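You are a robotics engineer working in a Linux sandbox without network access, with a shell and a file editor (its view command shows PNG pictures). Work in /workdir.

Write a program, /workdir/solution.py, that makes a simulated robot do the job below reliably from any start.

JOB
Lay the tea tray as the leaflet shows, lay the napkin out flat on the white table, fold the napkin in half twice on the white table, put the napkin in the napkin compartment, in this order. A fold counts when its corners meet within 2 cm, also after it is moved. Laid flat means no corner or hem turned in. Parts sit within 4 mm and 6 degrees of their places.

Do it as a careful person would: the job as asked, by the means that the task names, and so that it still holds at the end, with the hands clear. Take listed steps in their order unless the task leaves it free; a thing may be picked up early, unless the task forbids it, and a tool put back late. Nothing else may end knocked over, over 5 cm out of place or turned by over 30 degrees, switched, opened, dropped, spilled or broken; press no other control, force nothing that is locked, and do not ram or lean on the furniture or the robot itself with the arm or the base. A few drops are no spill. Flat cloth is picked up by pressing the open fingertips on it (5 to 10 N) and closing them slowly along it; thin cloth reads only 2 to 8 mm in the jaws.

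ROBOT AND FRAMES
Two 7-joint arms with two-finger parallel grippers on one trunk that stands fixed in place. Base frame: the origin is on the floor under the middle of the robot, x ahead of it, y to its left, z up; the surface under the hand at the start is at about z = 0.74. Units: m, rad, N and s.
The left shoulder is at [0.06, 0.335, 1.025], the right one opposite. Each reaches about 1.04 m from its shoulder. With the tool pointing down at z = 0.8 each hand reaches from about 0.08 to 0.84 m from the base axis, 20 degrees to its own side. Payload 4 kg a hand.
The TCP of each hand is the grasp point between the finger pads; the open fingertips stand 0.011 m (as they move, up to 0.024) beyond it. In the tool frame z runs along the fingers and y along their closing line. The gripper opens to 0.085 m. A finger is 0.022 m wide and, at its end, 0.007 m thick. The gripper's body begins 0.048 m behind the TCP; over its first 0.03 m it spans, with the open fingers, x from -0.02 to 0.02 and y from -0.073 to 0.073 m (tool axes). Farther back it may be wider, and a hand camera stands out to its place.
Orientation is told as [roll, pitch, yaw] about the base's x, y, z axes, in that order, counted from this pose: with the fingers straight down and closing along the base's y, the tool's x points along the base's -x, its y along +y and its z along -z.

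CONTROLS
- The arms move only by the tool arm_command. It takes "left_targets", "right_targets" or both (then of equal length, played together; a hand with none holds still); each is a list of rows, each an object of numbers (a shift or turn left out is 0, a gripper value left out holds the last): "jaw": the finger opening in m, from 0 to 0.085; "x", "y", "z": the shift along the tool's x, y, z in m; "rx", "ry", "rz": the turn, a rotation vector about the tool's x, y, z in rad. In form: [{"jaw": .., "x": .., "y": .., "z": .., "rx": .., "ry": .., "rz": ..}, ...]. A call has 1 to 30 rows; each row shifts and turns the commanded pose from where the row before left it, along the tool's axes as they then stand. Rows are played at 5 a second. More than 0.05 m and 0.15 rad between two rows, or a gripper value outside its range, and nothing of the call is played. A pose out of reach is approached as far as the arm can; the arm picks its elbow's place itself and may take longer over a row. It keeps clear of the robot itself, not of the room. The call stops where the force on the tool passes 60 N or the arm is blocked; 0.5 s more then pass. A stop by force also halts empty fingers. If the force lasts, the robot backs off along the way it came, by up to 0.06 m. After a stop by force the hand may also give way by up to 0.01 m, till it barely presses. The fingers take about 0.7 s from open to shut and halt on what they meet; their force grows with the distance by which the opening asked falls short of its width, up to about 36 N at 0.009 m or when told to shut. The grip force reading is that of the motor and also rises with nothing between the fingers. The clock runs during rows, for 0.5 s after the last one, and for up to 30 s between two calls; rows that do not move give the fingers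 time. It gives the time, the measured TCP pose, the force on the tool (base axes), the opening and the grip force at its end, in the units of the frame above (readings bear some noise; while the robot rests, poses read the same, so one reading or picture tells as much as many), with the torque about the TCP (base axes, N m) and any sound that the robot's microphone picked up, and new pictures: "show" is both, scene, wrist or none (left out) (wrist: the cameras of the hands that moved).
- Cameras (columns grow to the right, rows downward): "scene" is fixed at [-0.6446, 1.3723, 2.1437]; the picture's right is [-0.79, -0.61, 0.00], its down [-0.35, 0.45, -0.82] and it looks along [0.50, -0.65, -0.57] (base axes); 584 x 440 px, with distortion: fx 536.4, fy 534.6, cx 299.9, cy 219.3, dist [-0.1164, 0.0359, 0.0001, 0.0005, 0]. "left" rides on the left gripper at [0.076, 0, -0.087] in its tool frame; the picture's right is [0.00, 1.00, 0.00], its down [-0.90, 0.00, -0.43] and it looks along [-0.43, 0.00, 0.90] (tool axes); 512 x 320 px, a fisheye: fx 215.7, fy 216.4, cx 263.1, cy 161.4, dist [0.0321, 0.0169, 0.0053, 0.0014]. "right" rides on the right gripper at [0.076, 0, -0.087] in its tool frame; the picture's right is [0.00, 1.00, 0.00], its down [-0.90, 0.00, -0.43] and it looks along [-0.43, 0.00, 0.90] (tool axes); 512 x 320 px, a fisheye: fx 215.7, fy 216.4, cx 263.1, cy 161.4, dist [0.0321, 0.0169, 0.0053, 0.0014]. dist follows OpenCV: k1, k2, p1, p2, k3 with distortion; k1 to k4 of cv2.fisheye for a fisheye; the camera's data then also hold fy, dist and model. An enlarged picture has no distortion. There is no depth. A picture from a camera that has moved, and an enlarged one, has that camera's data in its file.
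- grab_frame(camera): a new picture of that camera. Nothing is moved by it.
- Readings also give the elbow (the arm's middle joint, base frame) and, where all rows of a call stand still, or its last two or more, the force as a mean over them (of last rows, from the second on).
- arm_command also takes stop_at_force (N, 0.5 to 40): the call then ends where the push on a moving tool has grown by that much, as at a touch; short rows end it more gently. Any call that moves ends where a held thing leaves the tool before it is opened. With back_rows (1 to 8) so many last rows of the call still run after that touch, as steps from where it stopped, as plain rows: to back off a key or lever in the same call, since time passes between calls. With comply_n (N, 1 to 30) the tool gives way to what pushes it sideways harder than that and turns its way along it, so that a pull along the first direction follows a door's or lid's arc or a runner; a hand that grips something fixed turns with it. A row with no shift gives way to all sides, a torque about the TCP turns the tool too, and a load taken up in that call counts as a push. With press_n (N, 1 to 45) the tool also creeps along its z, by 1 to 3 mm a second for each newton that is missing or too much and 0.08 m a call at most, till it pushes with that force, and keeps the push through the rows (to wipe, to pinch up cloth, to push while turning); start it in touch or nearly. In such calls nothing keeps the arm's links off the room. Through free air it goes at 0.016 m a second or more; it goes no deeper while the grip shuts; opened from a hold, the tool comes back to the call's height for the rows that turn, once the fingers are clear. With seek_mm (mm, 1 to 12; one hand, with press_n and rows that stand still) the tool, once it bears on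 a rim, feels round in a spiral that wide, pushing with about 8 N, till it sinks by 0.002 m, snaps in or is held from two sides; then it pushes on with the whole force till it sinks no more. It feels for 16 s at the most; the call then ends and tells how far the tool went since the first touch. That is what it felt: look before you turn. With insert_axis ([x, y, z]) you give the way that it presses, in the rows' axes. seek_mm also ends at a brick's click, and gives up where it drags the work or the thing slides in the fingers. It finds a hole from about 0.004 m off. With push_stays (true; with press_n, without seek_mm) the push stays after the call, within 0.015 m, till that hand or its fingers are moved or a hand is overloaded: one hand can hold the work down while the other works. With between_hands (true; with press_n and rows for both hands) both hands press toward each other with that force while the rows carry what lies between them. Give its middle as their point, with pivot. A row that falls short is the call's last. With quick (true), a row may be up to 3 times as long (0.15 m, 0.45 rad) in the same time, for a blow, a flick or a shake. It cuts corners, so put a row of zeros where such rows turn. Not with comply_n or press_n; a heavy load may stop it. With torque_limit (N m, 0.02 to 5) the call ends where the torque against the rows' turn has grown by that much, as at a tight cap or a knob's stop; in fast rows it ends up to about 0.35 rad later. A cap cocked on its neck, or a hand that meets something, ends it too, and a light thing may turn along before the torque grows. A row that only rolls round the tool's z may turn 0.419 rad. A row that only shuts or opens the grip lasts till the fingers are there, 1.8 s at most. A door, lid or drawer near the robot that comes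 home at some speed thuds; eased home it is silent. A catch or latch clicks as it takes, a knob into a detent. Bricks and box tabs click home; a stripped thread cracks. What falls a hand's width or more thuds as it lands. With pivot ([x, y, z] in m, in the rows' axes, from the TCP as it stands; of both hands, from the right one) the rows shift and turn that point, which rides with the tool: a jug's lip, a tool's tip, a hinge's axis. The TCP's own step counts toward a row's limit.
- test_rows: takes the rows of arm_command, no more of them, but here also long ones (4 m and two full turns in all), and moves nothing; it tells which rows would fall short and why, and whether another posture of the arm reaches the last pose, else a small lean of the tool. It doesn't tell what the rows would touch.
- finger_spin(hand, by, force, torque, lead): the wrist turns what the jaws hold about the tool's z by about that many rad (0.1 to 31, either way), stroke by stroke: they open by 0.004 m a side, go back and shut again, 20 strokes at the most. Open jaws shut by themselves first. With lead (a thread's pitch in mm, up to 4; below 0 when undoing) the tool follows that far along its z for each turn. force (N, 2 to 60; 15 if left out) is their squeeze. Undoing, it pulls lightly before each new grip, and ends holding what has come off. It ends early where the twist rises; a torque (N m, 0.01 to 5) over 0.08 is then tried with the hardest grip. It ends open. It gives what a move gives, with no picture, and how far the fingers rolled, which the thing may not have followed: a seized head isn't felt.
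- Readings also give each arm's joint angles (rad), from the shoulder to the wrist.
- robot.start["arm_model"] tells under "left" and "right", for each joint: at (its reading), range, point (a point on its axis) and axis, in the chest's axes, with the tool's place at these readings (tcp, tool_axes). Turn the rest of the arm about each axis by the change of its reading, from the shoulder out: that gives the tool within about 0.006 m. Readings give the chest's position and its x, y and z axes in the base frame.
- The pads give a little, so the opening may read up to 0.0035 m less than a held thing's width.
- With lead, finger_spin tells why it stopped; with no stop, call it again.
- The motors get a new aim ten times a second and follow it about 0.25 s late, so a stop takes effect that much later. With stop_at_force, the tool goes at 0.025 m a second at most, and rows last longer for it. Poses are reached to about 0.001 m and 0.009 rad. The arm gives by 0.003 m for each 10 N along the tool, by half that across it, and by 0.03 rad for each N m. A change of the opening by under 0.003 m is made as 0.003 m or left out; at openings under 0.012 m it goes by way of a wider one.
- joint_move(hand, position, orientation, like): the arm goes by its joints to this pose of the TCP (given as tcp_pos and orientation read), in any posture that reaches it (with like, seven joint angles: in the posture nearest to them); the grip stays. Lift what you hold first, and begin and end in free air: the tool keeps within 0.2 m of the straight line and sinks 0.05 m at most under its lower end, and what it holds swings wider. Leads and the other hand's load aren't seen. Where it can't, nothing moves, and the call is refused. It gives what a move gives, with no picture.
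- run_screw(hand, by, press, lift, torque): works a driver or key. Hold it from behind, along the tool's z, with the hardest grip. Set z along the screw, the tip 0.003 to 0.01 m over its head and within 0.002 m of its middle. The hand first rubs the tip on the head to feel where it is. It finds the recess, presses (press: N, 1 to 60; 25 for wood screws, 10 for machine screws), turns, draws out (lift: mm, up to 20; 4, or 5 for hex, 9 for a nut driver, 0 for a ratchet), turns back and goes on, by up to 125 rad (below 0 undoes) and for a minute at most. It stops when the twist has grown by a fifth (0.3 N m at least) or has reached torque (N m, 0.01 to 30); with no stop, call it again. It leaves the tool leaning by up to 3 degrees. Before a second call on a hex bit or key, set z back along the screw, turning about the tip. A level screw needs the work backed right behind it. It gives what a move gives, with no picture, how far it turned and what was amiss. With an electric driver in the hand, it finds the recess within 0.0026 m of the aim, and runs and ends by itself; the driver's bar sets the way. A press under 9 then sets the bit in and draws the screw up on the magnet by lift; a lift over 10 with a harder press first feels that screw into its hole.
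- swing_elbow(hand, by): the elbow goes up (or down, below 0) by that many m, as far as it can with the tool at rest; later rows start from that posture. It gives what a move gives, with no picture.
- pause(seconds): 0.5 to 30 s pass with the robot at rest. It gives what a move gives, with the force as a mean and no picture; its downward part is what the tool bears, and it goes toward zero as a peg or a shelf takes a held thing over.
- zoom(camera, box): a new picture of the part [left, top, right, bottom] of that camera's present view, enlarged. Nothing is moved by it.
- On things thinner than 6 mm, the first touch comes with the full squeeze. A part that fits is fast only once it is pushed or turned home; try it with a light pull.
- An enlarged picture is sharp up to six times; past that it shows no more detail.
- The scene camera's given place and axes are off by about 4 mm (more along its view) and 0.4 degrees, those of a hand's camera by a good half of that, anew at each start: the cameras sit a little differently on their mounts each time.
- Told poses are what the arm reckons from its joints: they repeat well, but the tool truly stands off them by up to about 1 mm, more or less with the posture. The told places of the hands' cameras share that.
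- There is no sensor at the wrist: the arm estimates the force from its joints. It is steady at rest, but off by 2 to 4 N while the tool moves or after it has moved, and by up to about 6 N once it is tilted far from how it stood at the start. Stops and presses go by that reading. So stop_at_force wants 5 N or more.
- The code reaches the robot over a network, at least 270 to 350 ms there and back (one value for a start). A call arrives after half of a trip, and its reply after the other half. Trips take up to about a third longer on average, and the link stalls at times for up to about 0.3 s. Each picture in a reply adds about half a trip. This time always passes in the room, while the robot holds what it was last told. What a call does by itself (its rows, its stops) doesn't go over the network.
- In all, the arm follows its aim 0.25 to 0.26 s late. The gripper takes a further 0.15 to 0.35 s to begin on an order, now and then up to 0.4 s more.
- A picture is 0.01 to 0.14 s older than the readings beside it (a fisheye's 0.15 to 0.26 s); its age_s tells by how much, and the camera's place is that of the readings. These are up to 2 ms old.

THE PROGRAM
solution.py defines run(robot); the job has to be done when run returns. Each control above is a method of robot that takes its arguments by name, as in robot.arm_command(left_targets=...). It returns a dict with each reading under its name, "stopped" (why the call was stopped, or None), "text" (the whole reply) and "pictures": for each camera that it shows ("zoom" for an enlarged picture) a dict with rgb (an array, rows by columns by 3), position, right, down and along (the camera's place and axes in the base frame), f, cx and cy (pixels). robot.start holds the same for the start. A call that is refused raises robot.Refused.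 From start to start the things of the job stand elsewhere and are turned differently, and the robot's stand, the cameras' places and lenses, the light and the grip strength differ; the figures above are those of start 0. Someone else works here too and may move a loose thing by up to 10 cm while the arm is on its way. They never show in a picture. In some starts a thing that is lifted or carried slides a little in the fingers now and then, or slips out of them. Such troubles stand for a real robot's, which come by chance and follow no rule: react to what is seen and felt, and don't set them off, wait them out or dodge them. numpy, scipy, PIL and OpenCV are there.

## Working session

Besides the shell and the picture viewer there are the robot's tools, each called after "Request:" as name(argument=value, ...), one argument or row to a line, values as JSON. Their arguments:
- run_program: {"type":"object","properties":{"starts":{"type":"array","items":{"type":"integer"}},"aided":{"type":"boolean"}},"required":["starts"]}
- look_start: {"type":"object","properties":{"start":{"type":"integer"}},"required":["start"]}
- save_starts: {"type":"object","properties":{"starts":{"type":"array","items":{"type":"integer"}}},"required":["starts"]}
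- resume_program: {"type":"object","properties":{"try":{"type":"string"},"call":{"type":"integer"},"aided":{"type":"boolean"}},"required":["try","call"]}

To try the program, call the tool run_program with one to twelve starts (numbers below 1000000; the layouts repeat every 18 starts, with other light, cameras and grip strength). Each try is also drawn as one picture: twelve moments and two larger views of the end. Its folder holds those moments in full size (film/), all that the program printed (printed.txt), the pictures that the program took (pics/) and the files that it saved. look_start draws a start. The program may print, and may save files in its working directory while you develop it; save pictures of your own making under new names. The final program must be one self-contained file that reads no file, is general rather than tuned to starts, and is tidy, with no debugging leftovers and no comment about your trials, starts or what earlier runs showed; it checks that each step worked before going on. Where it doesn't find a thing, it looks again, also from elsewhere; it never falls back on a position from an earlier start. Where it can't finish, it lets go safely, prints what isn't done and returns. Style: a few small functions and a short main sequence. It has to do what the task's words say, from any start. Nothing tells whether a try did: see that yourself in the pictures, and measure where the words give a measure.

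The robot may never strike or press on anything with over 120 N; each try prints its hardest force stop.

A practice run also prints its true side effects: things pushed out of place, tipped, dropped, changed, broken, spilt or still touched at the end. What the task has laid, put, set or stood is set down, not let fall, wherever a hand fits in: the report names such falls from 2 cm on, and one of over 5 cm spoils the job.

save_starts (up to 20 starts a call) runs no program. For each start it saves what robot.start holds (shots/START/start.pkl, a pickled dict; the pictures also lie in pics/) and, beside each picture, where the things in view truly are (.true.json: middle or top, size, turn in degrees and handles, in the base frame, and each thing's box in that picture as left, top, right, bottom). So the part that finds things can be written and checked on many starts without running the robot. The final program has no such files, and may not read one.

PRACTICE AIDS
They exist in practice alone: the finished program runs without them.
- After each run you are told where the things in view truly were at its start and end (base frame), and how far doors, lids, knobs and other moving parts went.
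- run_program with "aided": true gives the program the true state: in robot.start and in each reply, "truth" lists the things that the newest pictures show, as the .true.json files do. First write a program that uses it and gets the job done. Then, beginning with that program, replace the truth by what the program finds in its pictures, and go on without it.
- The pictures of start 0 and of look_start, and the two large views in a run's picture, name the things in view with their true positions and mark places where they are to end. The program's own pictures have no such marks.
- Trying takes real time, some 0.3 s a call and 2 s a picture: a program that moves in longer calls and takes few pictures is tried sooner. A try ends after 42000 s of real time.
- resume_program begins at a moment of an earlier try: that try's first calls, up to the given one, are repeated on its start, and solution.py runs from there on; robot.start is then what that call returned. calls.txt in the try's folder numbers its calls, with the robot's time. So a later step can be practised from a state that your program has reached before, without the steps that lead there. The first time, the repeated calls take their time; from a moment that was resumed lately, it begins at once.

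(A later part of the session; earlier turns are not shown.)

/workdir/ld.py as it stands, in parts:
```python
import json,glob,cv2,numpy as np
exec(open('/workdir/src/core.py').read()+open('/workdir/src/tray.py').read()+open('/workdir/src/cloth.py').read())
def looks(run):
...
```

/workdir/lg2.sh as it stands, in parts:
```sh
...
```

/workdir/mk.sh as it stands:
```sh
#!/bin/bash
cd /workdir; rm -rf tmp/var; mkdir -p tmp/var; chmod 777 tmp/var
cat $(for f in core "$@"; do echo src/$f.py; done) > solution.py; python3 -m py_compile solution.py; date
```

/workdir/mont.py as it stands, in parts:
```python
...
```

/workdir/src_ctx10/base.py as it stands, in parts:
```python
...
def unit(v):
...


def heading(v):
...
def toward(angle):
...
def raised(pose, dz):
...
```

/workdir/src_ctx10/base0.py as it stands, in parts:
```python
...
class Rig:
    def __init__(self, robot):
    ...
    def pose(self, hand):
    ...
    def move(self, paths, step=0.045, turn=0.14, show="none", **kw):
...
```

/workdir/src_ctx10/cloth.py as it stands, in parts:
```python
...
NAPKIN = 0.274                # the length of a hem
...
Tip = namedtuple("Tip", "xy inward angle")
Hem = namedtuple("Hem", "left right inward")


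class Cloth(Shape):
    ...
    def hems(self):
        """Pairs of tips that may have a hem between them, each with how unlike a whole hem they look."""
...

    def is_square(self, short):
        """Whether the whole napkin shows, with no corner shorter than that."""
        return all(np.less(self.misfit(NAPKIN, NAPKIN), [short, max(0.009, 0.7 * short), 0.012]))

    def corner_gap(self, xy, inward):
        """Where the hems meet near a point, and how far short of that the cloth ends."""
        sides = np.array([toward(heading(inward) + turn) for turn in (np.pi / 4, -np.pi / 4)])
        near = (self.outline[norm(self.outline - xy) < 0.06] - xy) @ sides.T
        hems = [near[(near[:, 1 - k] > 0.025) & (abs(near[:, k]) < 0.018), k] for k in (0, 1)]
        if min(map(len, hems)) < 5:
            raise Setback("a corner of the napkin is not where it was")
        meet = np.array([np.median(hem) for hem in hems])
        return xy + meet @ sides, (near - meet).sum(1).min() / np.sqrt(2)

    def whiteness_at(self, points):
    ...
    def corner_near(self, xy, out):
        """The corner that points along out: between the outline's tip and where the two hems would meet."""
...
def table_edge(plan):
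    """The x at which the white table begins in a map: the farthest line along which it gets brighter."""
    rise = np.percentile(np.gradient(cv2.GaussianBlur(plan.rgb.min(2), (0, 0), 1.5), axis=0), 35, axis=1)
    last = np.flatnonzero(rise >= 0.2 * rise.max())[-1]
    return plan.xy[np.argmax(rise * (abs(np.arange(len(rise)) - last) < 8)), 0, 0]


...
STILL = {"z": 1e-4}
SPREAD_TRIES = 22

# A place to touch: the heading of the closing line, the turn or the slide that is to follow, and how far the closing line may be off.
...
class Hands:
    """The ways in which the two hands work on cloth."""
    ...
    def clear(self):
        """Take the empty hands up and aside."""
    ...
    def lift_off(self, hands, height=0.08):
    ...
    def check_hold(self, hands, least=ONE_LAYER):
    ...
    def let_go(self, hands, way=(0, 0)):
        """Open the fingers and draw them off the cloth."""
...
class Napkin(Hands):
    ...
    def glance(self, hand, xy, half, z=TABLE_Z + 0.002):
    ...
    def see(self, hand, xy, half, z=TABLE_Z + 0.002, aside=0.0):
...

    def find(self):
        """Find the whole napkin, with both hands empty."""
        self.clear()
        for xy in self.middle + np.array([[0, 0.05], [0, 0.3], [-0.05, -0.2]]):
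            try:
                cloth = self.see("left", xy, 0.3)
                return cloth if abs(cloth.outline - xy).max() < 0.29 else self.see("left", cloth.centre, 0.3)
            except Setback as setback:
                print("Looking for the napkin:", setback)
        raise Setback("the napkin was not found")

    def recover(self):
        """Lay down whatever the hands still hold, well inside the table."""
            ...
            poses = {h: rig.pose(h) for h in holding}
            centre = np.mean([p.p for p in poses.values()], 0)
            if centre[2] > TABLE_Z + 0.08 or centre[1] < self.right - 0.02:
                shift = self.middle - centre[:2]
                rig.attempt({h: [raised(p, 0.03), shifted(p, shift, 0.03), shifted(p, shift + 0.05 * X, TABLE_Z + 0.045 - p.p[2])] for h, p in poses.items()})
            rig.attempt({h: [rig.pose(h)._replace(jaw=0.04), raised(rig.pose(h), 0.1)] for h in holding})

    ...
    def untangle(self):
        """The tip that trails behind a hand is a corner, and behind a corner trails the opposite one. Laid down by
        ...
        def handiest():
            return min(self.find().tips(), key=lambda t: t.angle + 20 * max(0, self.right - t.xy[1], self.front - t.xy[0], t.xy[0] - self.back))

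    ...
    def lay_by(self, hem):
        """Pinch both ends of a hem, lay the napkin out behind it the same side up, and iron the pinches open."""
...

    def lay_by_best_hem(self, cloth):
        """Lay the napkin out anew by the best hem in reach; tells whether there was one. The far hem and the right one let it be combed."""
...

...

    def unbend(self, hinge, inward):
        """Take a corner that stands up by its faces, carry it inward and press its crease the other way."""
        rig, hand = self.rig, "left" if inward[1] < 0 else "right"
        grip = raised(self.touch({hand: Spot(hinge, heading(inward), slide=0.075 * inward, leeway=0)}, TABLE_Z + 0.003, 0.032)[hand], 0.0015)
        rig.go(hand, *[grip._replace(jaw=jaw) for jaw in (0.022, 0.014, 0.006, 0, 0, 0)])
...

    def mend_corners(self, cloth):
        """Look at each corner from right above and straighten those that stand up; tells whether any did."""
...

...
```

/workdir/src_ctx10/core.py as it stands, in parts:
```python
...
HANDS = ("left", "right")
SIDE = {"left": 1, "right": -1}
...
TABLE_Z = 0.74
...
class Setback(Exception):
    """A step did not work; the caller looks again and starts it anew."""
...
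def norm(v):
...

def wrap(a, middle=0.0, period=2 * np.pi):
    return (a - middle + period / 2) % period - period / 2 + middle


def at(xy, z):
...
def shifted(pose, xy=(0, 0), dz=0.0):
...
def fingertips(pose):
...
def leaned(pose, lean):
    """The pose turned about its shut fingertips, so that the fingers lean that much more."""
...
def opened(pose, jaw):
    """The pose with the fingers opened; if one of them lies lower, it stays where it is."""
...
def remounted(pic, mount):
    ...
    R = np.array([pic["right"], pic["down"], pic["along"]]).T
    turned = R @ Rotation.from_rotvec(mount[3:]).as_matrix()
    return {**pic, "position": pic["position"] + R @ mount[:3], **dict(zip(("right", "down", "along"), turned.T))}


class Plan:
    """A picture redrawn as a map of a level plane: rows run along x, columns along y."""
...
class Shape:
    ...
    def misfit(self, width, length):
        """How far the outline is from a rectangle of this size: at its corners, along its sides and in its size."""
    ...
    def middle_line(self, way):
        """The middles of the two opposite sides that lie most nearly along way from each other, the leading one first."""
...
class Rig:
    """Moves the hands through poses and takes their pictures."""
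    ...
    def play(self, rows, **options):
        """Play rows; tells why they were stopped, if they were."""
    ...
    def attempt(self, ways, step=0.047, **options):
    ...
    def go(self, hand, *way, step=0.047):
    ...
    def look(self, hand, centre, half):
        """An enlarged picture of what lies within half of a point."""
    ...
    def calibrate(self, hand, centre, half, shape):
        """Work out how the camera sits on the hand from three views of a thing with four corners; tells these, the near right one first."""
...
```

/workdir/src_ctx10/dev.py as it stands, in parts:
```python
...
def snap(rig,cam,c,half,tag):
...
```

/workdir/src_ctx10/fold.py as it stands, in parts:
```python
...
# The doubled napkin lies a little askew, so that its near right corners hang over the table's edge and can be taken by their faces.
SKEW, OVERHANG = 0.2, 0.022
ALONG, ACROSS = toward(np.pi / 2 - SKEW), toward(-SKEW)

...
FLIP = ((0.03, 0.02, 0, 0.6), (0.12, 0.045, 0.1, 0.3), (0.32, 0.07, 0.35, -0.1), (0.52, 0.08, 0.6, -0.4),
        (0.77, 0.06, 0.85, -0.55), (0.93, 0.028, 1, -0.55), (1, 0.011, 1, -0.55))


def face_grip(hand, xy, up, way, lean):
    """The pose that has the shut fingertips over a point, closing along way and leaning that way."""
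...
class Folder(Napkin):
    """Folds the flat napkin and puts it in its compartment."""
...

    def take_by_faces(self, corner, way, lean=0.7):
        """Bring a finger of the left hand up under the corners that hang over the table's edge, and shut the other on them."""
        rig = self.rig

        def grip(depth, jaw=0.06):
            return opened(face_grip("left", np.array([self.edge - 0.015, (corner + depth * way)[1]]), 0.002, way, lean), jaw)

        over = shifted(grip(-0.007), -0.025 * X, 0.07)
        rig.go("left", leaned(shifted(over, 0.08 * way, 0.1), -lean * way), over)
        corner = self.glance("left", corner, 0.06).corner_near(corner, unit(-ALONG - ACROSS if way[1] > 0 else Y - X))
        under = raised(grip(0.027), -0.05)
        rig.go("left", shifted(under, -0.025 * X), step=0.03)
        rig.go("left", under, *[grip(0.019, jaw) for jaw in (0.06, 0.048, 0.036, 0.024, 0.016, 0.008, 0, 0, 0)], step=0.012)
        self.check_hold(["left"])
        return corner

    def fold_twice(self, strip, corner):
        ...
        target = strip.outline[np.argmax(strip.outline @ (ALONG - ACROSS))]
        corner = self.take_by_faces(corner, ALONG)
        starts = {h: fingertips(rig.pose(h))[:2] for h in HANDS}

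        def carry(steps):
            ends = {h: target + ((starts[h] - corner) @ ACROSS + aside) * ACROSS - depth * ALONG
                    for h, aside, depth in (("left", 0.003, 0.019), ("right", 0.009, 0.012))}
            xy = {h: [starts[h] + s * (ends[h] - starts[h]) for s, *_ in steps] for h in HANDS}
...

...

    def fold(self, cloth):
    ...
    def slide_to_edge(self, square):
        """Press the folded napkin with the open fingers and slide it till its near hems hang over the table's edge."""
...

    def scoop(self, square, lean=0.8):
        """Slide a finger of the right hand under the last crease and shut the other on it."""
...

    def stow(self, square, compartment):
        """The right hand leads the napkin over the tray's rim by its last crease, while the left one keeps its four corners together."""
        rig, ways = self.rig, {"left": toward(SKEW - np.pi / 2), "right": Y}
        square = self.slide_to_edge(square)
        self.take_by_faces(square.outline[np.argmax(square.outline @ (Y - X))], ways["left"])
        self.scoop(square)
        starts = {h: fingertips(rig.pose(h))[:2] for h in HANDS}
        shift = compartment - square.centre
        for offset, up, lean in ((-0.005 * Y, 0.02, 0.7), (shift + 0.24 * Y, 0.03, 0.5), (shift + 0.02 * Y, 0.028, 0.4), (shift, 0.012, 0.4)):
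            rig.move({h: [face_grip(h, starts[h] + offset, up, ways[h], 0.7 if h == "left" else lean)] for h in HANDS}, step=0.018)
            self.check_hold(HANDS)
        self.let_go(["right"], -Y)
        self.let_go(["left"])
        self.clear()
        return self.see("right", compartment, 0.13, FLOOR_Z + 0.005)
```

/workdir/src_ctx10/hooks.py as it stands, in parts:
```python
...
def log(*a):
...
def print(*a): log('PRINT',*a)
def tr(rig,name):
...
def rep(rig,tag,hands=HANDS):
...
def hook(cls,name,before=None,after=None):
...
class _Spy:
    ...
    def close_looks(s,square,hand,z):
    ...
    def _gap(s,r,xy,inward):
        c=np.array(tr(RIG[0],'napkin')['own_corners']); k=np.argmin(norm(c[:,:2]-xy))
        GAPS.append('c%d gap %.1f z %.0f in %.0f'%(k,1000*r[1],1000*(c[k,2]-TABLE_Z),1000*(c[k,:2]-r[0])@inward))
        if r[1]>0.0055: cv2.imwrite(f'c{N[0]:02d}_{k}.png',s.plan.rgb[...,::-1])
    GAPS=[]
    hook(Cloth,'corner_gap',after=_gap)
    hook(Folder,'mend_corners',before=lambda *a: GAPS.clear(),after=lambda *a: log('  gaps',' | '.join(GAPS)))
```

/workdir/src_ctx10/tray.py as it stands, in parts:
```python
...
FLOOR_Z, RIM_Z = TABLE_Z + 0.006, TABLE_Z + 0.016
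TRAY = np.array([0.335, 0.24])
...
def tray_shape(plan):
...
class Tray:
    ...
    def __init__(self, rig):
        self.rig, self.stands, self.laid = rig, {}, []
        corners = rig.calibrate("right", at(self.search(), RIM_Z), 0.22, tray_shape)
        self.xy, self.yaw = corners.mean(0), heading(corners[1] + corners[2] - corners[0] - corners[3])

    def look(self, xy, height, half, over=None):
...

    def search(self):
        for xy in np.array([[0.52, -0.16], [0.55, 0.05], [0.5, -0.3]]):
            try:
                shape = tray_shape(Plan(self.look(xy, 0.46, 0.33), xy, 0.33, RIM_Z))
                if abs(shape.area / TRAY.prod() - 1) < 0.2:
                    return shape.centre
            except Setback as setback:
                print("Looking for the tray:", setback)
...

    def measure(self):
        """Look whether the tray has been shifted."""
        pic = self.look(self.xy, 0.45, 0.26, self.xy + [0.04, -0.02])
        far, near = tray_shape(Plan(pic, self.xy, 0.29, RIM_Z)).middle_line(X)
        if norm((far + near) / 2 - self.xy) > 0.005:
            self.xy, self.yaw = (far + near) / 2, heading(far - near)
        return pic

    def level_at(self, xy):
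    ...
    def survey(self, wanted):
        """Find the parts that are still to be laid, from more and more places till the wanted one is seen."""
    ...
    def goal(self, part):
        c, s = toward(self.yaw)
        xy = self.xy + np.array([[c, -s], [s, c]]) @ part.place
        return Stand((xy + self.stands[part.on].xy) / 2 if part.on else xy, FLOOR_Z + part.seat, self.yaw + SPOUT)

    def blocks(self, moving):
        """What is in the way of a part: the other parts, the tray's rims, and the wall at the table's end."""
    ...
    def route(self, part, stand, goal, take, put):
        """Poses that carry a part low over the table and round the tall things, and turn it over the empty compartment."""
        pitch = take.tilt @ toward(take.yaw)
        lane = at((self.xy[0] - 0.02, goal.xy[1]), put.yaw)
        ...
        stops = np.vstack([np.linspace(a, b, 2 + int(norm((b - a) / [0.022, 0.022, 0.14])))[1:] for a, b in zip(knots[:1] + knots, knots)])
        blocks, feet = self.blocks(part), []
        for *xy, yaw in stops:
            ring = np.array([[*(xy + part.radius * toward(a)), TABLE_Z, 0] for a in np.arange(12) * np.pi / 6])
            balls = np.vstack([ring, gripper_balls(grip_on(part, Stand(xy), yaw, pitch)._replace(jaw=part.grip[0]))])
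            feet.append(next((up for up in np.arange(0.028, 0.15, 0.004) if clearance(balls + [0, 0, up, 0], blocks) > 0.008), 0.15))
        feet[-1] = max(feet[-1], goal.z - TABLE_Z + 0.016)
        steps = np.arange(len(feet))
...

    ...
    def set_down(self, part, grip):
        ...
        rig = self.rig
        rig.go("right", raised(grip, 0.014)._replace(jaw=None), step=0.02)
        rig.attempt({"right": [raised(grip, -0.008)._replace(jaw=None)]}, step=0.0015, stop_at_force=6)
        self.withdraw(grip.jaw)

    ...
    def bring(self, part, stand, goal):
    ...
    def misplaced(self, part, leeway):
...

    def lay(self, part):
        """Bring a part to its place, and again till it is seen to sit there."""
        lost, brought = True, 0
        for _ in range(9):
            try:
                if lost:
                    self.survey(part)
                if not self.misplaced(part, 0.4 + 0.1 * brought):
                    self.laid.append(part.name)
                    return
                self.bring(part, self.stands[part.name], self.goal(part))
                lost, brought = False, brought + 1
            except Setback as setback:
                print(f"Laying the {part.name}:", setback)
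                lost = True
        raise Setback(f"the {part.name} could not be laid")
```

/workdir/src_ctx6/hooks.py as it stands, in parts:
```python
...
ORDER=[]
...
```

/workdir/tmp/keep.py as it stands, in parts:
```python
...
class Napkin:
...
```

```bash
cd /workdir
python3 - <<'E'
import re
def sub(path, old, new):
    s=open(path).read(); assert s.count(old)==1, (path, old[:50], s.count(old)); open(path,'w').write(s.replace(old,new))
C='src/cloth.py'
sub(C,'''    """The x at which the white table begins in a map: the farthest line along which it gets brighter."""
    rise = np.percentile(np.gradient(cv2.GaussianBlur(plan.rgb.min(2), (0, 0), 1.5), axis=0), 35, axis=1)
    last = np.flatnonzero(rise >= 0.2 * rise.max())[-1]
    return plan.xy[np.argmax(rise * (abs(np.arange(len(rise)) - last) < 8)), 0, 0]
''','''    """The x at which the white table begins in a map: the farthest line along which the colour changes."""
    change = norm(np.median(np.gradient(cv2.GaussianBlur(plan.rgb, (0, 0), 1.5), axis=0), 1))
    last = np.flatnonzero(change >= min(5, 0.3 * change.max()))[-1]
    return plan.xy[np.argmax(change * (abs(np.arange(len(change)) - last) < 8)), 0, 0]
''')
sub(C,'''    def is_square(self, short):
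        """Whether the whole napkin shows, with no corner shorter than that."""
        return all(np.less(self.misfit(NAPKIN, NAPKIN), [short, max(0.009, 0.7 * short), 0.012]))

    def corner_gap(self, xy, inward):
        """Where the hems meet near a point, and how far short of that the cloth ends."""
''','''    def corner(self, xy, inward):
        """Where the hems meet near a point, and how far short of that the cloth ends."""
''')
sub(C,'''        if min(map(len, hems)) < 5:
            raise Setback("a corner of the napkin is not where it was")
        meet = np.array([np.median(hem) for hem in hems])
        return xy + meet @ sides, (near - meet).sum(1).min() / np.sqrt(2)
''','''        meet = np.array([np.median(hem) if len(hem) > 4 else 0.0 for hem in hems])
        on_diagonal = (near - meet)[abs((near - meet) @ [1, -1]) < 0.0042]
        return Corner(xy + meet @ sides, inward, on_diagonal.sum(1).min(initial=0.06) / np.sqrt(2))
''')
sub(C,'''Hem = namedtuple("Hem", "left right inward")
''','''Hem = namedtuple("Hem", "left right inward")
Corner = namedtuple("Corner", "xy inward gap")
''')
sub(C,'SPREAD_TRIES = 22\n','SPREAD_TRIES = 36\n')
sub(C,'''                return cloth if abs(cloth.outline - xy).max() < 0.29 else self.see("left", cloth.centre, 0.3)
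''','''                if self.edge - 0.02 < cloth.centre[0] and cloth.centre[1] < self.right + 0.58:
                    return cloth if abs(cloth.outline - xy).max() < 0.29 else self.see("left", cloth.centre, 0.3)
''')
sub(C,'''            centre = np.mean([p.p for p in poses.values()], 0)
            if centre[2] > TABLE_Z + 0.08 or centre[1] < self.right - 0.02:
                shift = self.middle - centre[:2]
                rig.attempt({h: [raised(p, 0.03), shifted(p, shift, 0.03), shifted(p, shift + 0.05 * X, TABLE_Z + 0.045 - p.p[2])] for h, p in poses.items()})
''','''            shift = self.middle - np.mean([p.p[:2] for p in poses.values()], 0)
            rig.attempt({h: [raised(p, 0.04), shifted(p, shift, 0.04), shifted(p, shift + 0.05 * X, TABLE_Z + 0.04 - p.p[2])] for h, p in poses.items()})
''')
sub(C,'''key=lambda t: t.angle + 20 * max(''','''key=lambda t: t.angle + t.xy @ (X - Y) + 20 * max(''')
s=open(C).read()
a=s.index('    def lay_by_best_hem'); b=s.index('    def unbend')
s=s[:a]+'''    def lay_by_best_hem(self, cloth, bent):
        """Lay the napkin out anew by the best hem in reach; tells whether there was one.
        The far hem and the right one let it be combed, which straightens bent corners if they trail."""
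        def cost(flaw, hem):
            along = unit(hem.left - hem.right)
            uncombed = hem.inward @ [along[1], -along[0]] > 0
            held = sum(min(norm(c.xy - hem.left), norm(c.xy - hem.right)) < 0.06 for c in bent)
            return flaw + 0.6 * held + (hem.inward @ self.last_hem > 0.7) + (cloth.share > 0.85) * uncombed * (0.9 + 0.2 * hem.inward[0])

        for _, hem in sorted(cloth.hems(), key=lambda h: cost(*h)):
            try:
                self.lay_by(hem)
                return True
            except OutOfReach:
                self.recover()
        return False

'''+s[b:]
s=s.replace('''    def unbend(self, hinge, inward):
        """Take a corner that stands up by its faces, carry it inward and press its crease the other way."""
        rig, hand = self.rig, "left" if inward[1] < 0 else "right"
''','''    def unbend(self, corner):
        """Take a corner that stands up by its faces, carry it inward and press its crease the other way."""
        rig, inward = self.rig, corner.inward
        hand, hinge = "left" if inward[1] < 0 else "right", corner.xy + max(corner.gap, 0.0095) * inward
        self.clear()
''')
a=s.index('    def mend_corners')
s=s[:a]+'''    def bent_corners(self, cloth, limit):
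        """Look at each corner from right above; tells those that end short by more than the limit."""
        points = sorted(cloth.corners(), key=lambda c: heading(c - cloth.centre))
        corners = [self.see("left", xy, 0.075).corner(xy, unit(np.mean(points, 0) - xy)) for xy in points]
        return [corner for corner in corners if corner.gap > limit]

    def spread(self):
        """Work on the napkin till it is seen to lie flat. Corners are unbent for as long as that helps; then it is laid out anew."""
        fruitless, lays_due, last_gaps = 0, 0, np.inf
        for count in range(SPREAD_TRIES):
            leeway = 0.0003 * max(0, count - SPREAD_TRIES / 2)
            try:
                cloth = self.find()
                bent = self.bent_corners(cloth, 0.0078 + leeway) if cloth.share > 0.88 else []
                if not bent and all(np.less(cloth.misfit(NAPKIN, NAPKIN), np.array([0.012, 0.0095, 0.014]) + leeway)):
                    return cloth
                gaps = sum(corner.gap for corner in bent)
                if gaps > last_gaps - 0.003:
                    lays_due = 2
                if bent and lays_due <= 0:
                    last_gaps = gaps
                    for corner in bent:
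                        self.unbend(corner)
                    continue
                fruitless, lays_due, last_gaps = fruitless + (cloth.share < 0.85) + (cloth.share < 0.7), lays_due - 1, np.inf
                if fruitless > 5 or cloth.share < 0.48 or not self.lay_by_best_hem(cloth, bent):
                    fruitless = lays_due = 0
                    self.untangle()
            except Setback as setback:
                print("Spreading the napkin:", setback)
                self.recover()
        raise Setback("the napkin would not lie flat")
'''
open(C,'w').write(s)

F='src/fold.py'
sub(F,'''    def take_by_faces(self, corner, way, lean=0.7):
        """Bring a finger of the left hand up under the corners that hang over the table's edge, and shut the other on them."""
        rig = self.rig

        def grip(depth, jaw=0.06):
            return opened(face_grip("left", np.array([self.edge - 0.015, (corner + depth * way)[1]]), 0.002, way, lean), jaw)

        over = shifted(grip(-0.007), -0.025 * X, 0.07)
        rig.go("left", leaned(shifted(over, 0.08 * way, 0.1), -lean * way), over)
        corner = self.glance("left", corner, 0.06).corner_near(corner, unit(-ALONG - ACROSS if way[1] > 0 else Y - X))
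        under = raised(grip(0.027), -0.05)
        rig.go("left", shifted(under, -0.025 * X), step=0.03)
        rig.go("left", under, *[grip(0.019, jaw) for jaw in (0.06, 0.048, 0.036, 0.024, 0.016, 0.008, 0, 0, 0)], step=0.012)
        self.check_hold(["left"])
        return corner
''','''    def take_by_faces(self, hand, corner, out, way):
        """Bring a finger up under a corner that points along out over the table's edge, and shut the other on it."""
        rig = self.rig

        def grip(depth, jaw=0.06):
            return opened(face_grip(hand, np.array([self.edge - 0.015, (corner + depth * way)[1]]), 0.002, way, LEAN), jaw)

        over = shifted(grip(-0.007), -0.025 * X, 0.07)
        upright = leaned(shifted(over, 0.08 * way, 0.1), -LEAN * way)
        rig.go(hand, shifted(upright, -0.14 * way) if hand == "right" else upright, over)
        corner = self.glance(hand, corner, 0.06).corner_near(corner, unit(out))
        under = raised(grip(0.027), -0.05)
        rig.go(hand, shifted(under, -0.025 * X), step=0.03)
        rig.go(hand, under, *[grip(0.019, jaw) for jaw in (0.06, 0.048, 0.036, 0.024, 0.016, 0.008, 0, 0, 0)], step=0.012)
        self.check_hold([hand])
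        return corner
''')
sub(F,'SKEW, OVERHANG = 0.2, 0.022\n','SKEW, OVERHANG, LEAN = 0.2, 0.022, 0.7\n')
sub(F,'corner = self.take_by_faces(corner, ALONG)','corner = self.take_by_faces("left", corner, -ALONG - ACROSS, ALONG)')
sub(F,'(("left", 0.003, 0.019), ("right", 0.009, 0.012))','(("left", 0.004, 0.019), ("right", 0.005, 0.012))')
sub(F,'''(1, 0.011, 1, -0.55))
''','''(1, 0.011, 1, -0.55))
# The way down into the compartment: how far before the end, how high.
DRAPE = ((0.13, 0.17), (0.13, 0.15), (0.11, 0.118), (0.035, 0.04), (0.012, 0.018), (0, 0.012))
''')
s=open(F).read()
a=s.index('    def scoop')
s=s[:a]+'''    def stow(self, square, compartment):
        """Both hands take the napkin's near side, the left one at its four corners, and drape it into the compartment.
        The right hand then holds the layers down while the left one draws out from under them."""
        rig, ways, leans = self.rig, {"left": toward(SKEW - np.pi / 2), "right": Y}, {"left": LEAN, "right": 0.5}
        square = self.slide_to_edge(square)
        for hand in HANDS:
            out = SIDE[hand] * Y - X
            self.take_by_faces(hand, square.outline[np.argmax(square.outline @ out)], out, ways[hand])
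        starts = {h: fingertips(rig.pose(h))[:2] - 0.001 * SIDE[h] * Y for h in HANDS}
        shift = compartment - square.centre - 0.005 * X
        for stops, step in (([(0.005 * X, 0.03), (0.06 * X, 0.17), (shift + 0.13 * X, 0.17)], 0.025), ([(shift + back * X, up) for back, up in DRAPE[1:]], 0.012)):
            rig.move({h: [face_grip(h, starts[h] + offset, up, ways[h], leans[h]) for offset, up in stops] for h in HANDS}, step)
            self.check_hold(HANDS)
        self.let_go(["right"], -Y)
        pin = face_grip("right", starts["left"] + shift + [0.008, -0.045], 0.02, Y, 0.4)._replace(jaw=0.0)
        rig.go("right", raised(pin, 0.05), pin)
        rig.play({"right": [STILL] * 8}, press_n=6, push_stays=True)
        self.let_go(["left"])
        self.lift_off(["right"])
        self.clear()
        return self.see("right", compartment, 0.13, FLOOR_Z + 0.005)
'''
open(F,'w').write(s)

H='src/hooks.py'
sub(H,'''(1000*r[1],''' if False else '''GAPS.append('c%d gap %.1f z %.0f in %.0f'%(k,1000*r[1],1000*(c[k,2]-TABLE_Z),1000*(c[k,:2]-r[0])@inward))
        if r[1]>0.0055: cv2.imwrite(f'c{N[0]:02d}_{k}.png',s.plan.rgb[...,::-1])''','''GAPS.append('c%d gap %.1f z %.0f in %.0f'%(k,1000*r.gap,1000*(c[k,2]-TABLE_Z),1000*(c[k,:2]-r.xy)@inward))''')
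sub(H,"hook(Cloth,'corner_gap',after=_gap)","hook(Cloth,'corner',after=_gap)")
sub(H,"hook(Folder,'mend_corners',","hook(Folder,'bent_corners',")
E
grep -n "SPREAD 11\|ORDER\|DO stow\|edge err" runs/066_start3/log.txt | cut -c1-100; tail -3 runs/066_start3/calls.txt | cut -c1-150; grep -n "VIEW 15 \|VIEW 16 " runs/066_start3/log.txt | cut -c1-60; cat src/f6.py | head -8; cat src/g5.py
```

```text
11:edge err 2.1
43:edge err 1.1
45:ORDER ABCD [2, 1, 0, 3] z [1, 6, 11, 1]
60:VIEW 15 t 606.8 area 0.26 sides [138, 138, 138, 137] misfit [4, 3] over 3 3 SPREAD 11 x [1, -2, 3
61:DO stow real 1853
575 1575.0 s zoom
576 1577.7 s arm_command
577 1578.1 s grab_frame
60:VIEW 15 t 606.8 area 0.26 sides [138, 138, 138, 137] misf
64:VIEW 16 t 622.0 area 0.25 sides [136, 138, 137, 137] misf
def iron(nap,hand,xy,way,z,press,wide=0.08,stay=1.0):
    rig=nap.rig
    g=nap.touch({hand:Spot(xy,heading(way),slide=wide/2*way,leeway=0)},z)[hand]
    s=float(axes(g)[:2,1]@way)
    rig.play({hand:[STILL]*5},press_n=press); ys(rig,'down',hand)
    rig.play({hand:[{**STILL,'jaw':float(j),'y':s*stay*wide/20} for j in np.linspace(0,wide,11)[1:]]+[STILL]*2},press_n=press); ys(rig,'ironed',hand)
    nap.lift_off([hand]); ys(rig,'left',hand)
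def run(robot):
def run(robot):
    rig=Rig(robot); rig.mount['left']=np.array([0.3,0.6,-1.9,-2.1,0.2,0])*1e-3
    nap=Folder(rig,np.array([0.605,-0.13]))
    VAR.update(pin=1,high=0.04,z=0.003,press=6)
    try:
        nap.edge = nap.find_edge(np.array([nap.edge, nap.right + 0.34]), 0.05)
        for k in range(2):
            if not nap.mend_corners(nap.find()): break
        nap.stow(nap.fold(nap.find()))
        log('DONE')
    except Setback as e:
        log('SETBACK',e)
```

```bash
cd /workdir; awk '$2>604 && $2<626' runs/066_start3/calls.txt; python3 - <<'E'
def sub(path, old, new):
    s=open(path).read(); assert s.count(old)==1, (path, old[:50], s.count(old)); open(path,'w').write(s.replace(old,new))
T='src/tray.py'
sub(T,'''        """Look whether the tray has been shifted."""
        pic = self.look(self.xy, 0.45, 0.26, self.xy + [0.04, -0.02])
        far, near = tray_shape(Plan(pic, self.xy, 0.29, RIM_Z)).middle_line(X)
        if norm((far + near) / 2 - self.xy) > 0.005:
            self.xy, self.yaw = (far + near) / 2, heading(far - near)
        return pic
''','''        """Look whether the tray has been shifted, and with it the parts that stand on it."""
        pic = self.look(self.xy, 0.45, 0.26, self.xy + [0.04, -0.02])
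        shape = tray_shape(Plan(pic, self.xy, 0.29, RIM_Z))
        if norm(shape.corners().mean(0) - self.xy) > 0.005:
            old_xy, old_yaw = self.xy, self.yaw
            corners = self.rig.calibrate("right", at(self.search(), RIM_Z), 0.22, tray_shape)
            self.place_at(corners)
            for name, stand in self.stands.items():
                if stand.z > TABLE_Z:
                    self.stands[name] = stand._replace(xy=self.xy + turned(stand.xy - old_xy, self.yaw - old_yaw))
        return pic
''')
sub(T,'''        corners = rig.calibrate("right", at(self.search(), RIM_Z), 0.22, tray_shape)
        self.xy, self.yaw = corners.mean(0), heading(corners[1] + corners[2] - corners[0] - corners[3])
''','''        self.find()
''')
sub(T,'''            corners = self.rig.calibrate("right", at(self.search(), RIM_Z), 0.22, tray_shape)
            self.place_at(corners)
''','''            self.find()
''')
sub(T,'''    def search(self):
        for xy in np.array([[0.52, -0.16], [0.55, 0.05], [0.5, -0.3]]):
            try:
                shape = tray_shape(Plan(self.look(xy, 0.46, 0.33), xy, 0.33, RIM_Z))
                if abs(shape.area / TRAY.prod() - 1) < 0.2:
                    return shape.centre
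''','''    def find(self):
        """Look for the tray from place to place, and measure it from three sides."""
        for xy in np.array([[0.52, -0.16], [0.55, 0.05], [0.5, -0.3]]):
            try:
                shape = tray_shape(Plan(self.look(xy, 0.46, 0.33), xy, 0.33, RIM_Z))
                if abs(shape.area / TRAY.prod() - 1) < 0.2:
                    corners = self.rig.calibrate("right", at(shape.centre, RIM_Z), 0.22, tray_shape)
                    self.xy, self.yaw = corners.mean(0), heading(corners[1] + corners[2] - corners[0] - corners[3])
                    return
''')
sub(T,'''        c, s = toward(self.yaw)
        xy = self.xy + np.array([[c, -s], [s, c]]) @ part.place
''','''        xy = self.xy + turned(part.place, self.yaw)
''')
sub(T,'''            ring = np.array([[*(xy + part.radius * toward(a)), TABLE_Z, 0] for a in np.arange(12) * np.pi / 6])
''','''            ring = np.array([[*(xy + part.radius * toward(a)), TABLE_Z - sag, 0] for a in np.arange(12) * np.pi / 6])
''')
sub(T,'''        blocks, feet = self.blocks(part), []
''','''        blocks, feet, sag = self.blocks(part), [], min(part.height - part.grip[1], 0.018)
''')
sub(T,'''"""Poses that carry a part low over the table and round the tall things, and turn it over the empty compartment."""''',
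'''"""Poses that carry a part low over the table and round the tall things, and turn it over the empty compartment.
        They leave room for the part to sag in the fingers."""''')
sub(T,'''feet[-1] = max(feet[-1], goal.z - TABLE_Z + 0.016)''','''feet[-1] = max(feet[-1], goal.z - TABLE_Z + sag + 0.008)''')
sub(T,'''        rig.go("right", raised(grip, 0.014)._replace(jaw=None), step=0.02)
''','''        rig.go("right", raised(grip, min(0.028, rig.pose("right").p[2] - grip.p[2]))._replace(jaw=None), step=0.02)
''')
sub(T,'''    def lay(self, part):
        """Bring a part to its place, and again till it is seen to sit there."""
        lost, brought = True, 0
        for _ in range(9):
            try:
                if lost:
                    self.survey(part)
                if not self.misplaced(part, 0.4 + 0.1 * brought):
                    self.laid.append(part.name)
                    return
                self.bring(part, self.stands[part.name], self.goal(part))
                lost, brought = False, brought + 1
''','''    def lay(self, part):
        """Bring a part to its place, and again till it is seen to sit there. One that was laid before is only checked, if it still does."""
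        lost, leeway = part.name not in self.laid, 0.85 if part.name in self.laid else 0.4
        self.laid.discard(part.name)
        for _ in range(9):
            try:
                if lost:
                    self.survey(part)
                if not self.misplaced(part, leeway):
                    self.laid.add(part.name)
                    return
                self.bring(part, self.stands[part.name], self.goal(part))
                self.measure()
                lost, leeway = False, min(leeway + 0.1, 0.9)
''')
sub(T,'self.rig, self.stands, self.laid = rig, {}, []','self.rig, self.stands, self.laid = rig, {}, set()')
sub('src/core.py','''def wrap(a, middle''','''def turned(v, angle):
    return norm(v) * toward(heading(v) + angle)


def wrap(a, middle''')
sub('src/core.py','''    turned = R @ Rotation.from_rotvec(mount[3:]).as_matrix()
    return {**pic, "position": pic["position"] + R @ mount[:3], **dict(zip(("right", "down", "along"), turned.T))}''','''    new_axes = (R @ Rotation.from_rotvec(mount[3:]).as_matrix()).T
    return {**pic, "position": pic["position"] + R @ mount[:3], **dict(zip(("right", "down", "along"), new_axes))}''')
E
sed -n '/def survey/,/def recognise/p' src/tray.py
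```

```text
240 606.8 s arm_command
241 607.3 s zoom
242 609.4 s arm_command
243 609.8 s zoom
244 611.5 s arm_command
245 611.9 s zoom
246 614.5 s arm_command
247 618.2 s arm_command
248 619.6 s arm_command
249 622.0 s arm_command
250 622.4 s zoom
251 625.2 s arm_command
252 625.7 s zoom
    def survey(self, wanted):
        """Find the parts that are still to be laid, from more and more places till the wanted one is seen."""
        found = {part.name: (0.6, None) for part in PARTS if part.name not in self.laid}
        for count, offset in enumerate([None, (0.06, -0.24), (0.2, -0.25), (-0.08, -0.28), (0.0, 0.2)]):
            centre = self.xy + (offset or 0)
            pic = self.look(centre, 0.46, 0.33) if offset else self.measure()
            for part in PARTS:
                if part.name in found:
                    found[part.name] = max(found[part.name], spot_part(pic, part, centre, 0.29, TABLE_Z), key=lambda f: f[0])
            if offset and min(score for score, _ in found.values()) > 0.7:
                break
        self.stands.update({name: Stand(xy, self.level_at(xy)) for name, (_, xy) in found.items() if xy is not None})
        if found[wanted.name][1] is None:
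            raise Setback(f"the {wanted.name} was not found")

    def recognise(self, pic, part, stand):
```

```bash
cd /workdir; cat > src/h1.py <<'E'
def run(robot):
    rig=Rig(robot); rig.mount['left']=np.array([0.3,0.6,-1.9,-2.1,0.2,0])*1e-3
    tray=np.array([0.605,-0.13])
    nap=Folder.__new__(Folder); Hands.__init__(nap,rig,tray); nap.edge=0.396; nap.right=tray[1]+0.18; nap.middle=np.array([0.56,0.19]); nap.front,nap.back=0.436,0.7
    ORDER[:]=[2,1,0,3]
    c=np.array(tr(rig,'napkin')['own_corners']).mean(0)[:2]
    sq=nap.see('left',c+[0.066,-0.066],0.13,TABLE_Z+0.005)
    nap.slide_to_edge=lambda s: sq
    def shots(s,r,hands,*a):
        for h in hands[-1:]: snap(rig,'hold',h)
        rep(rig,'   ')
    hook(Hands,'check_hold',after=shots)
    try:
        sq=nap.stow(sq,tray-0.06*X)
        close_looks(nap,sq,'right',FLOOR_Z+0.003)
    except Setback as e:
        log('SETBACK',e)
E
./mk.sh tray cloth fold hooks h1
```

```text
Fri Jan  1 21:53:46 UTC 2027
```

Request:
resume_program(
  try="066_start3",
  call=250,
  aided=true,
)

```text
start 3: the program ran to its end; ended at 690 s after 36 calls; force stops 0; side effects: none; picture: runs/067_start3/film.png
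truly, at the start (base frame, m): coaster middle [0.467, -0.528, 0.748], turned -74.0 degrees; teacup middle [0.689, -0.342, 0.773], turned -92.0 degrees; teacup cover middle [0.527, -0.423, 0.753], turned 123.0 degrees; sugar pot middle [0.817, -0.382, 0.761], turned -69.0 degrees; sugar pot lid middle [0.581, -0.314, 0.753], turned 122.0 degrees; creamer middle [0.686, -0.474, 0.766], turned -137.0 degrees; napkin middle [0.533, 0.193, 0.757], its own corners [[0.596, 0.203, 0.741], [0.561, 0.266, 0.755], [0.448, 0.284, 0.744], [0.58, 0.165, 0.741]], 22% lying open; white table top [0.745, 0.07, 0.74], turned 90.0 degrees; napkin compartment top [0.545, -0.13, 0.746], turned -90.0 degrees; tea tray middle [0.605, -0.13, 0.749], turned -90.0 degrees
truly, at the end (base frame, m): coaster middle [0.71, -0.201, 0.754], turned -74.0 degrees; teacup middle [0.71, -0.201, 0.788], turned -91.0 degrees; teacup cover middle [0.71, -0.201, 0.828], turned 123.0 degrees; sugar pot middle [0.71, -0.125, 0.767], turned -128.0 degrees; sugar pot lid middle [0.71, -0.125, 0.795], turned 123.0 degrees; creamer middle [0.709, -0.056, 0.772], turned -90.0 degrees; napkin middle [0.529, -0.125, 0.75], its own corners [[0.475, -0.051, 0.753], [0.472, -0.061, 0.751], [0.472, -0.061, 0.752], [0.474, -0.059, 0.747]], 26% lying open; white table top [0.745, 0.07, 0.74], turned 90.0 degrees; napkin compartment top [0.545, -0.13, 0.746], turned -90.0 degrees; tea tray middle [0.605, -0.13, 0.749], turned -90.0 degrees
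```

```bash
cd /workdir; W=200 ./lg2.sh 067 3 | grep -v snap; cd runs/067_start3; python3 ../../mont.py 3 420 s0*.png v0[1-3].png; cp tmp/a.png ../../tmp/ 2>/dev/null; ls
```

```text
== 3
V0 area 0.26 misfit [4,2] over 3 3 SPREAD 14 x [0,-2,1,3] y [-4,-5,6,2] z [2,-1,2,-10] top 14
DO stow
   corner seen; true at [[-1,-11],[-3,-12],[0,-1],[2,-5]]
   tr stow      jaws 2.7 85.0 B-A [0,-1,-2] C-D [3,4,6] D [0,0,14] A-D [-2,-1,2] S 10
    | l jaw 2.7 (0.377,0.299) yaw 191 tilt 40 | r jaw 85.0 (0.419,-0.209) yaw -180
   corner seen; true at []
   tr stow      jaws 2.7 7.0 B-A [0,-1,-2] C-D [2,5,6] D [1,-1,14] A-D [-3,-1,2] S 10
    | l jaw 2.7 (0.378,0.298) yaw 191 tilt 40 | r jaw 7.0 (0.381,0.179) yaw -180 tilt 41
   tr stow      jaws 2.7 6.6 B-A [0,-1,-2] C-D [3,4,6] D [227,-359,178] A-D [-2,-1,2] S 10
    | l jaw 2.7 (0.605,-0.06) yaw 192 tilt 40 | r jaw 6.6 (0.608,-0.175) yaw -180 tilt 29
  swing [0.35,-0.48,1.29] -> [0.33,-0.39,1.34]
   tr stow      jaws 2.7 4.3 B-A [0,-1,-1] C-D [2,5,5] D [97,-362,25] A-D [-3,-1,1] S 10
    | l jaw 2.7 (0.474,-0.063) yaw 192 tilt 40 | r jaw 4.3 (0.478,-0.177) yaw -180 tilt 28
  swing [0.35,-0.43,1.31] -> [0.35,-0.38,1.33]
   tr let right jaws 2.7 30.4 B-A [-1,0,-1] C-D [2,5,6] D [96,-361,24] A-D [-2,-2,0] S 11
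   tr let left  jaws 29.6 0.0 B-A [-1,0,-1] C-D [0,7,8] D [96,-353,9] A-D [-2,-2,6] S 11
V1 area 0.25 misfit [4,4] over 0 -1 SPREAD 11 x [-1,-1,2,1] y [-3,-3,7,-1] z [12,11,13,7] top 26
calls.txt
film
film.png
log.txt
looks.jsonl
pics
printed.txt
s00_hold.png
s01_hold.png
s02_hold.png
s03_hold.png
solution.py
v00.png
v01.png
```

View /workdir/tmp/a.png

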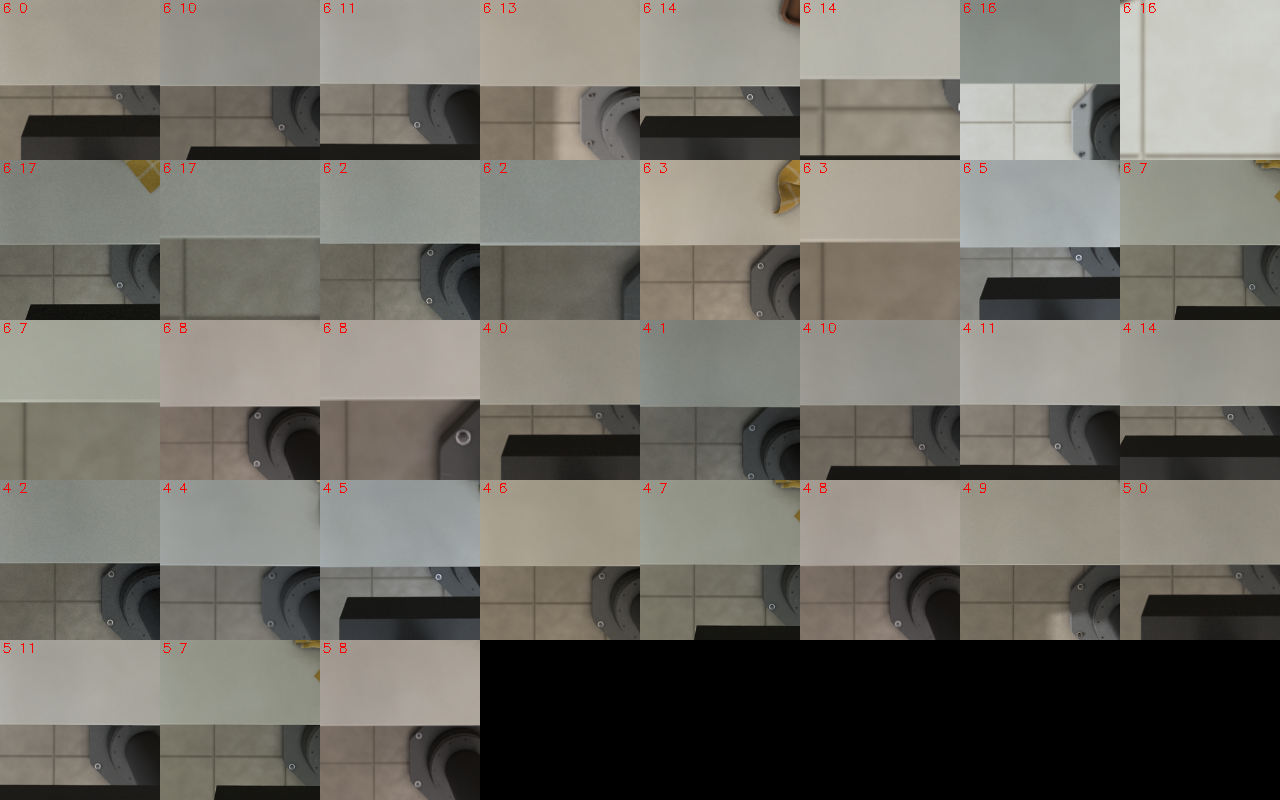

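```bash
cd /workdir; python3 mont.py 3 420 runs/067_start3/s0*.png runs/067_start3/v0[01].png
```

```text
(no output)
```

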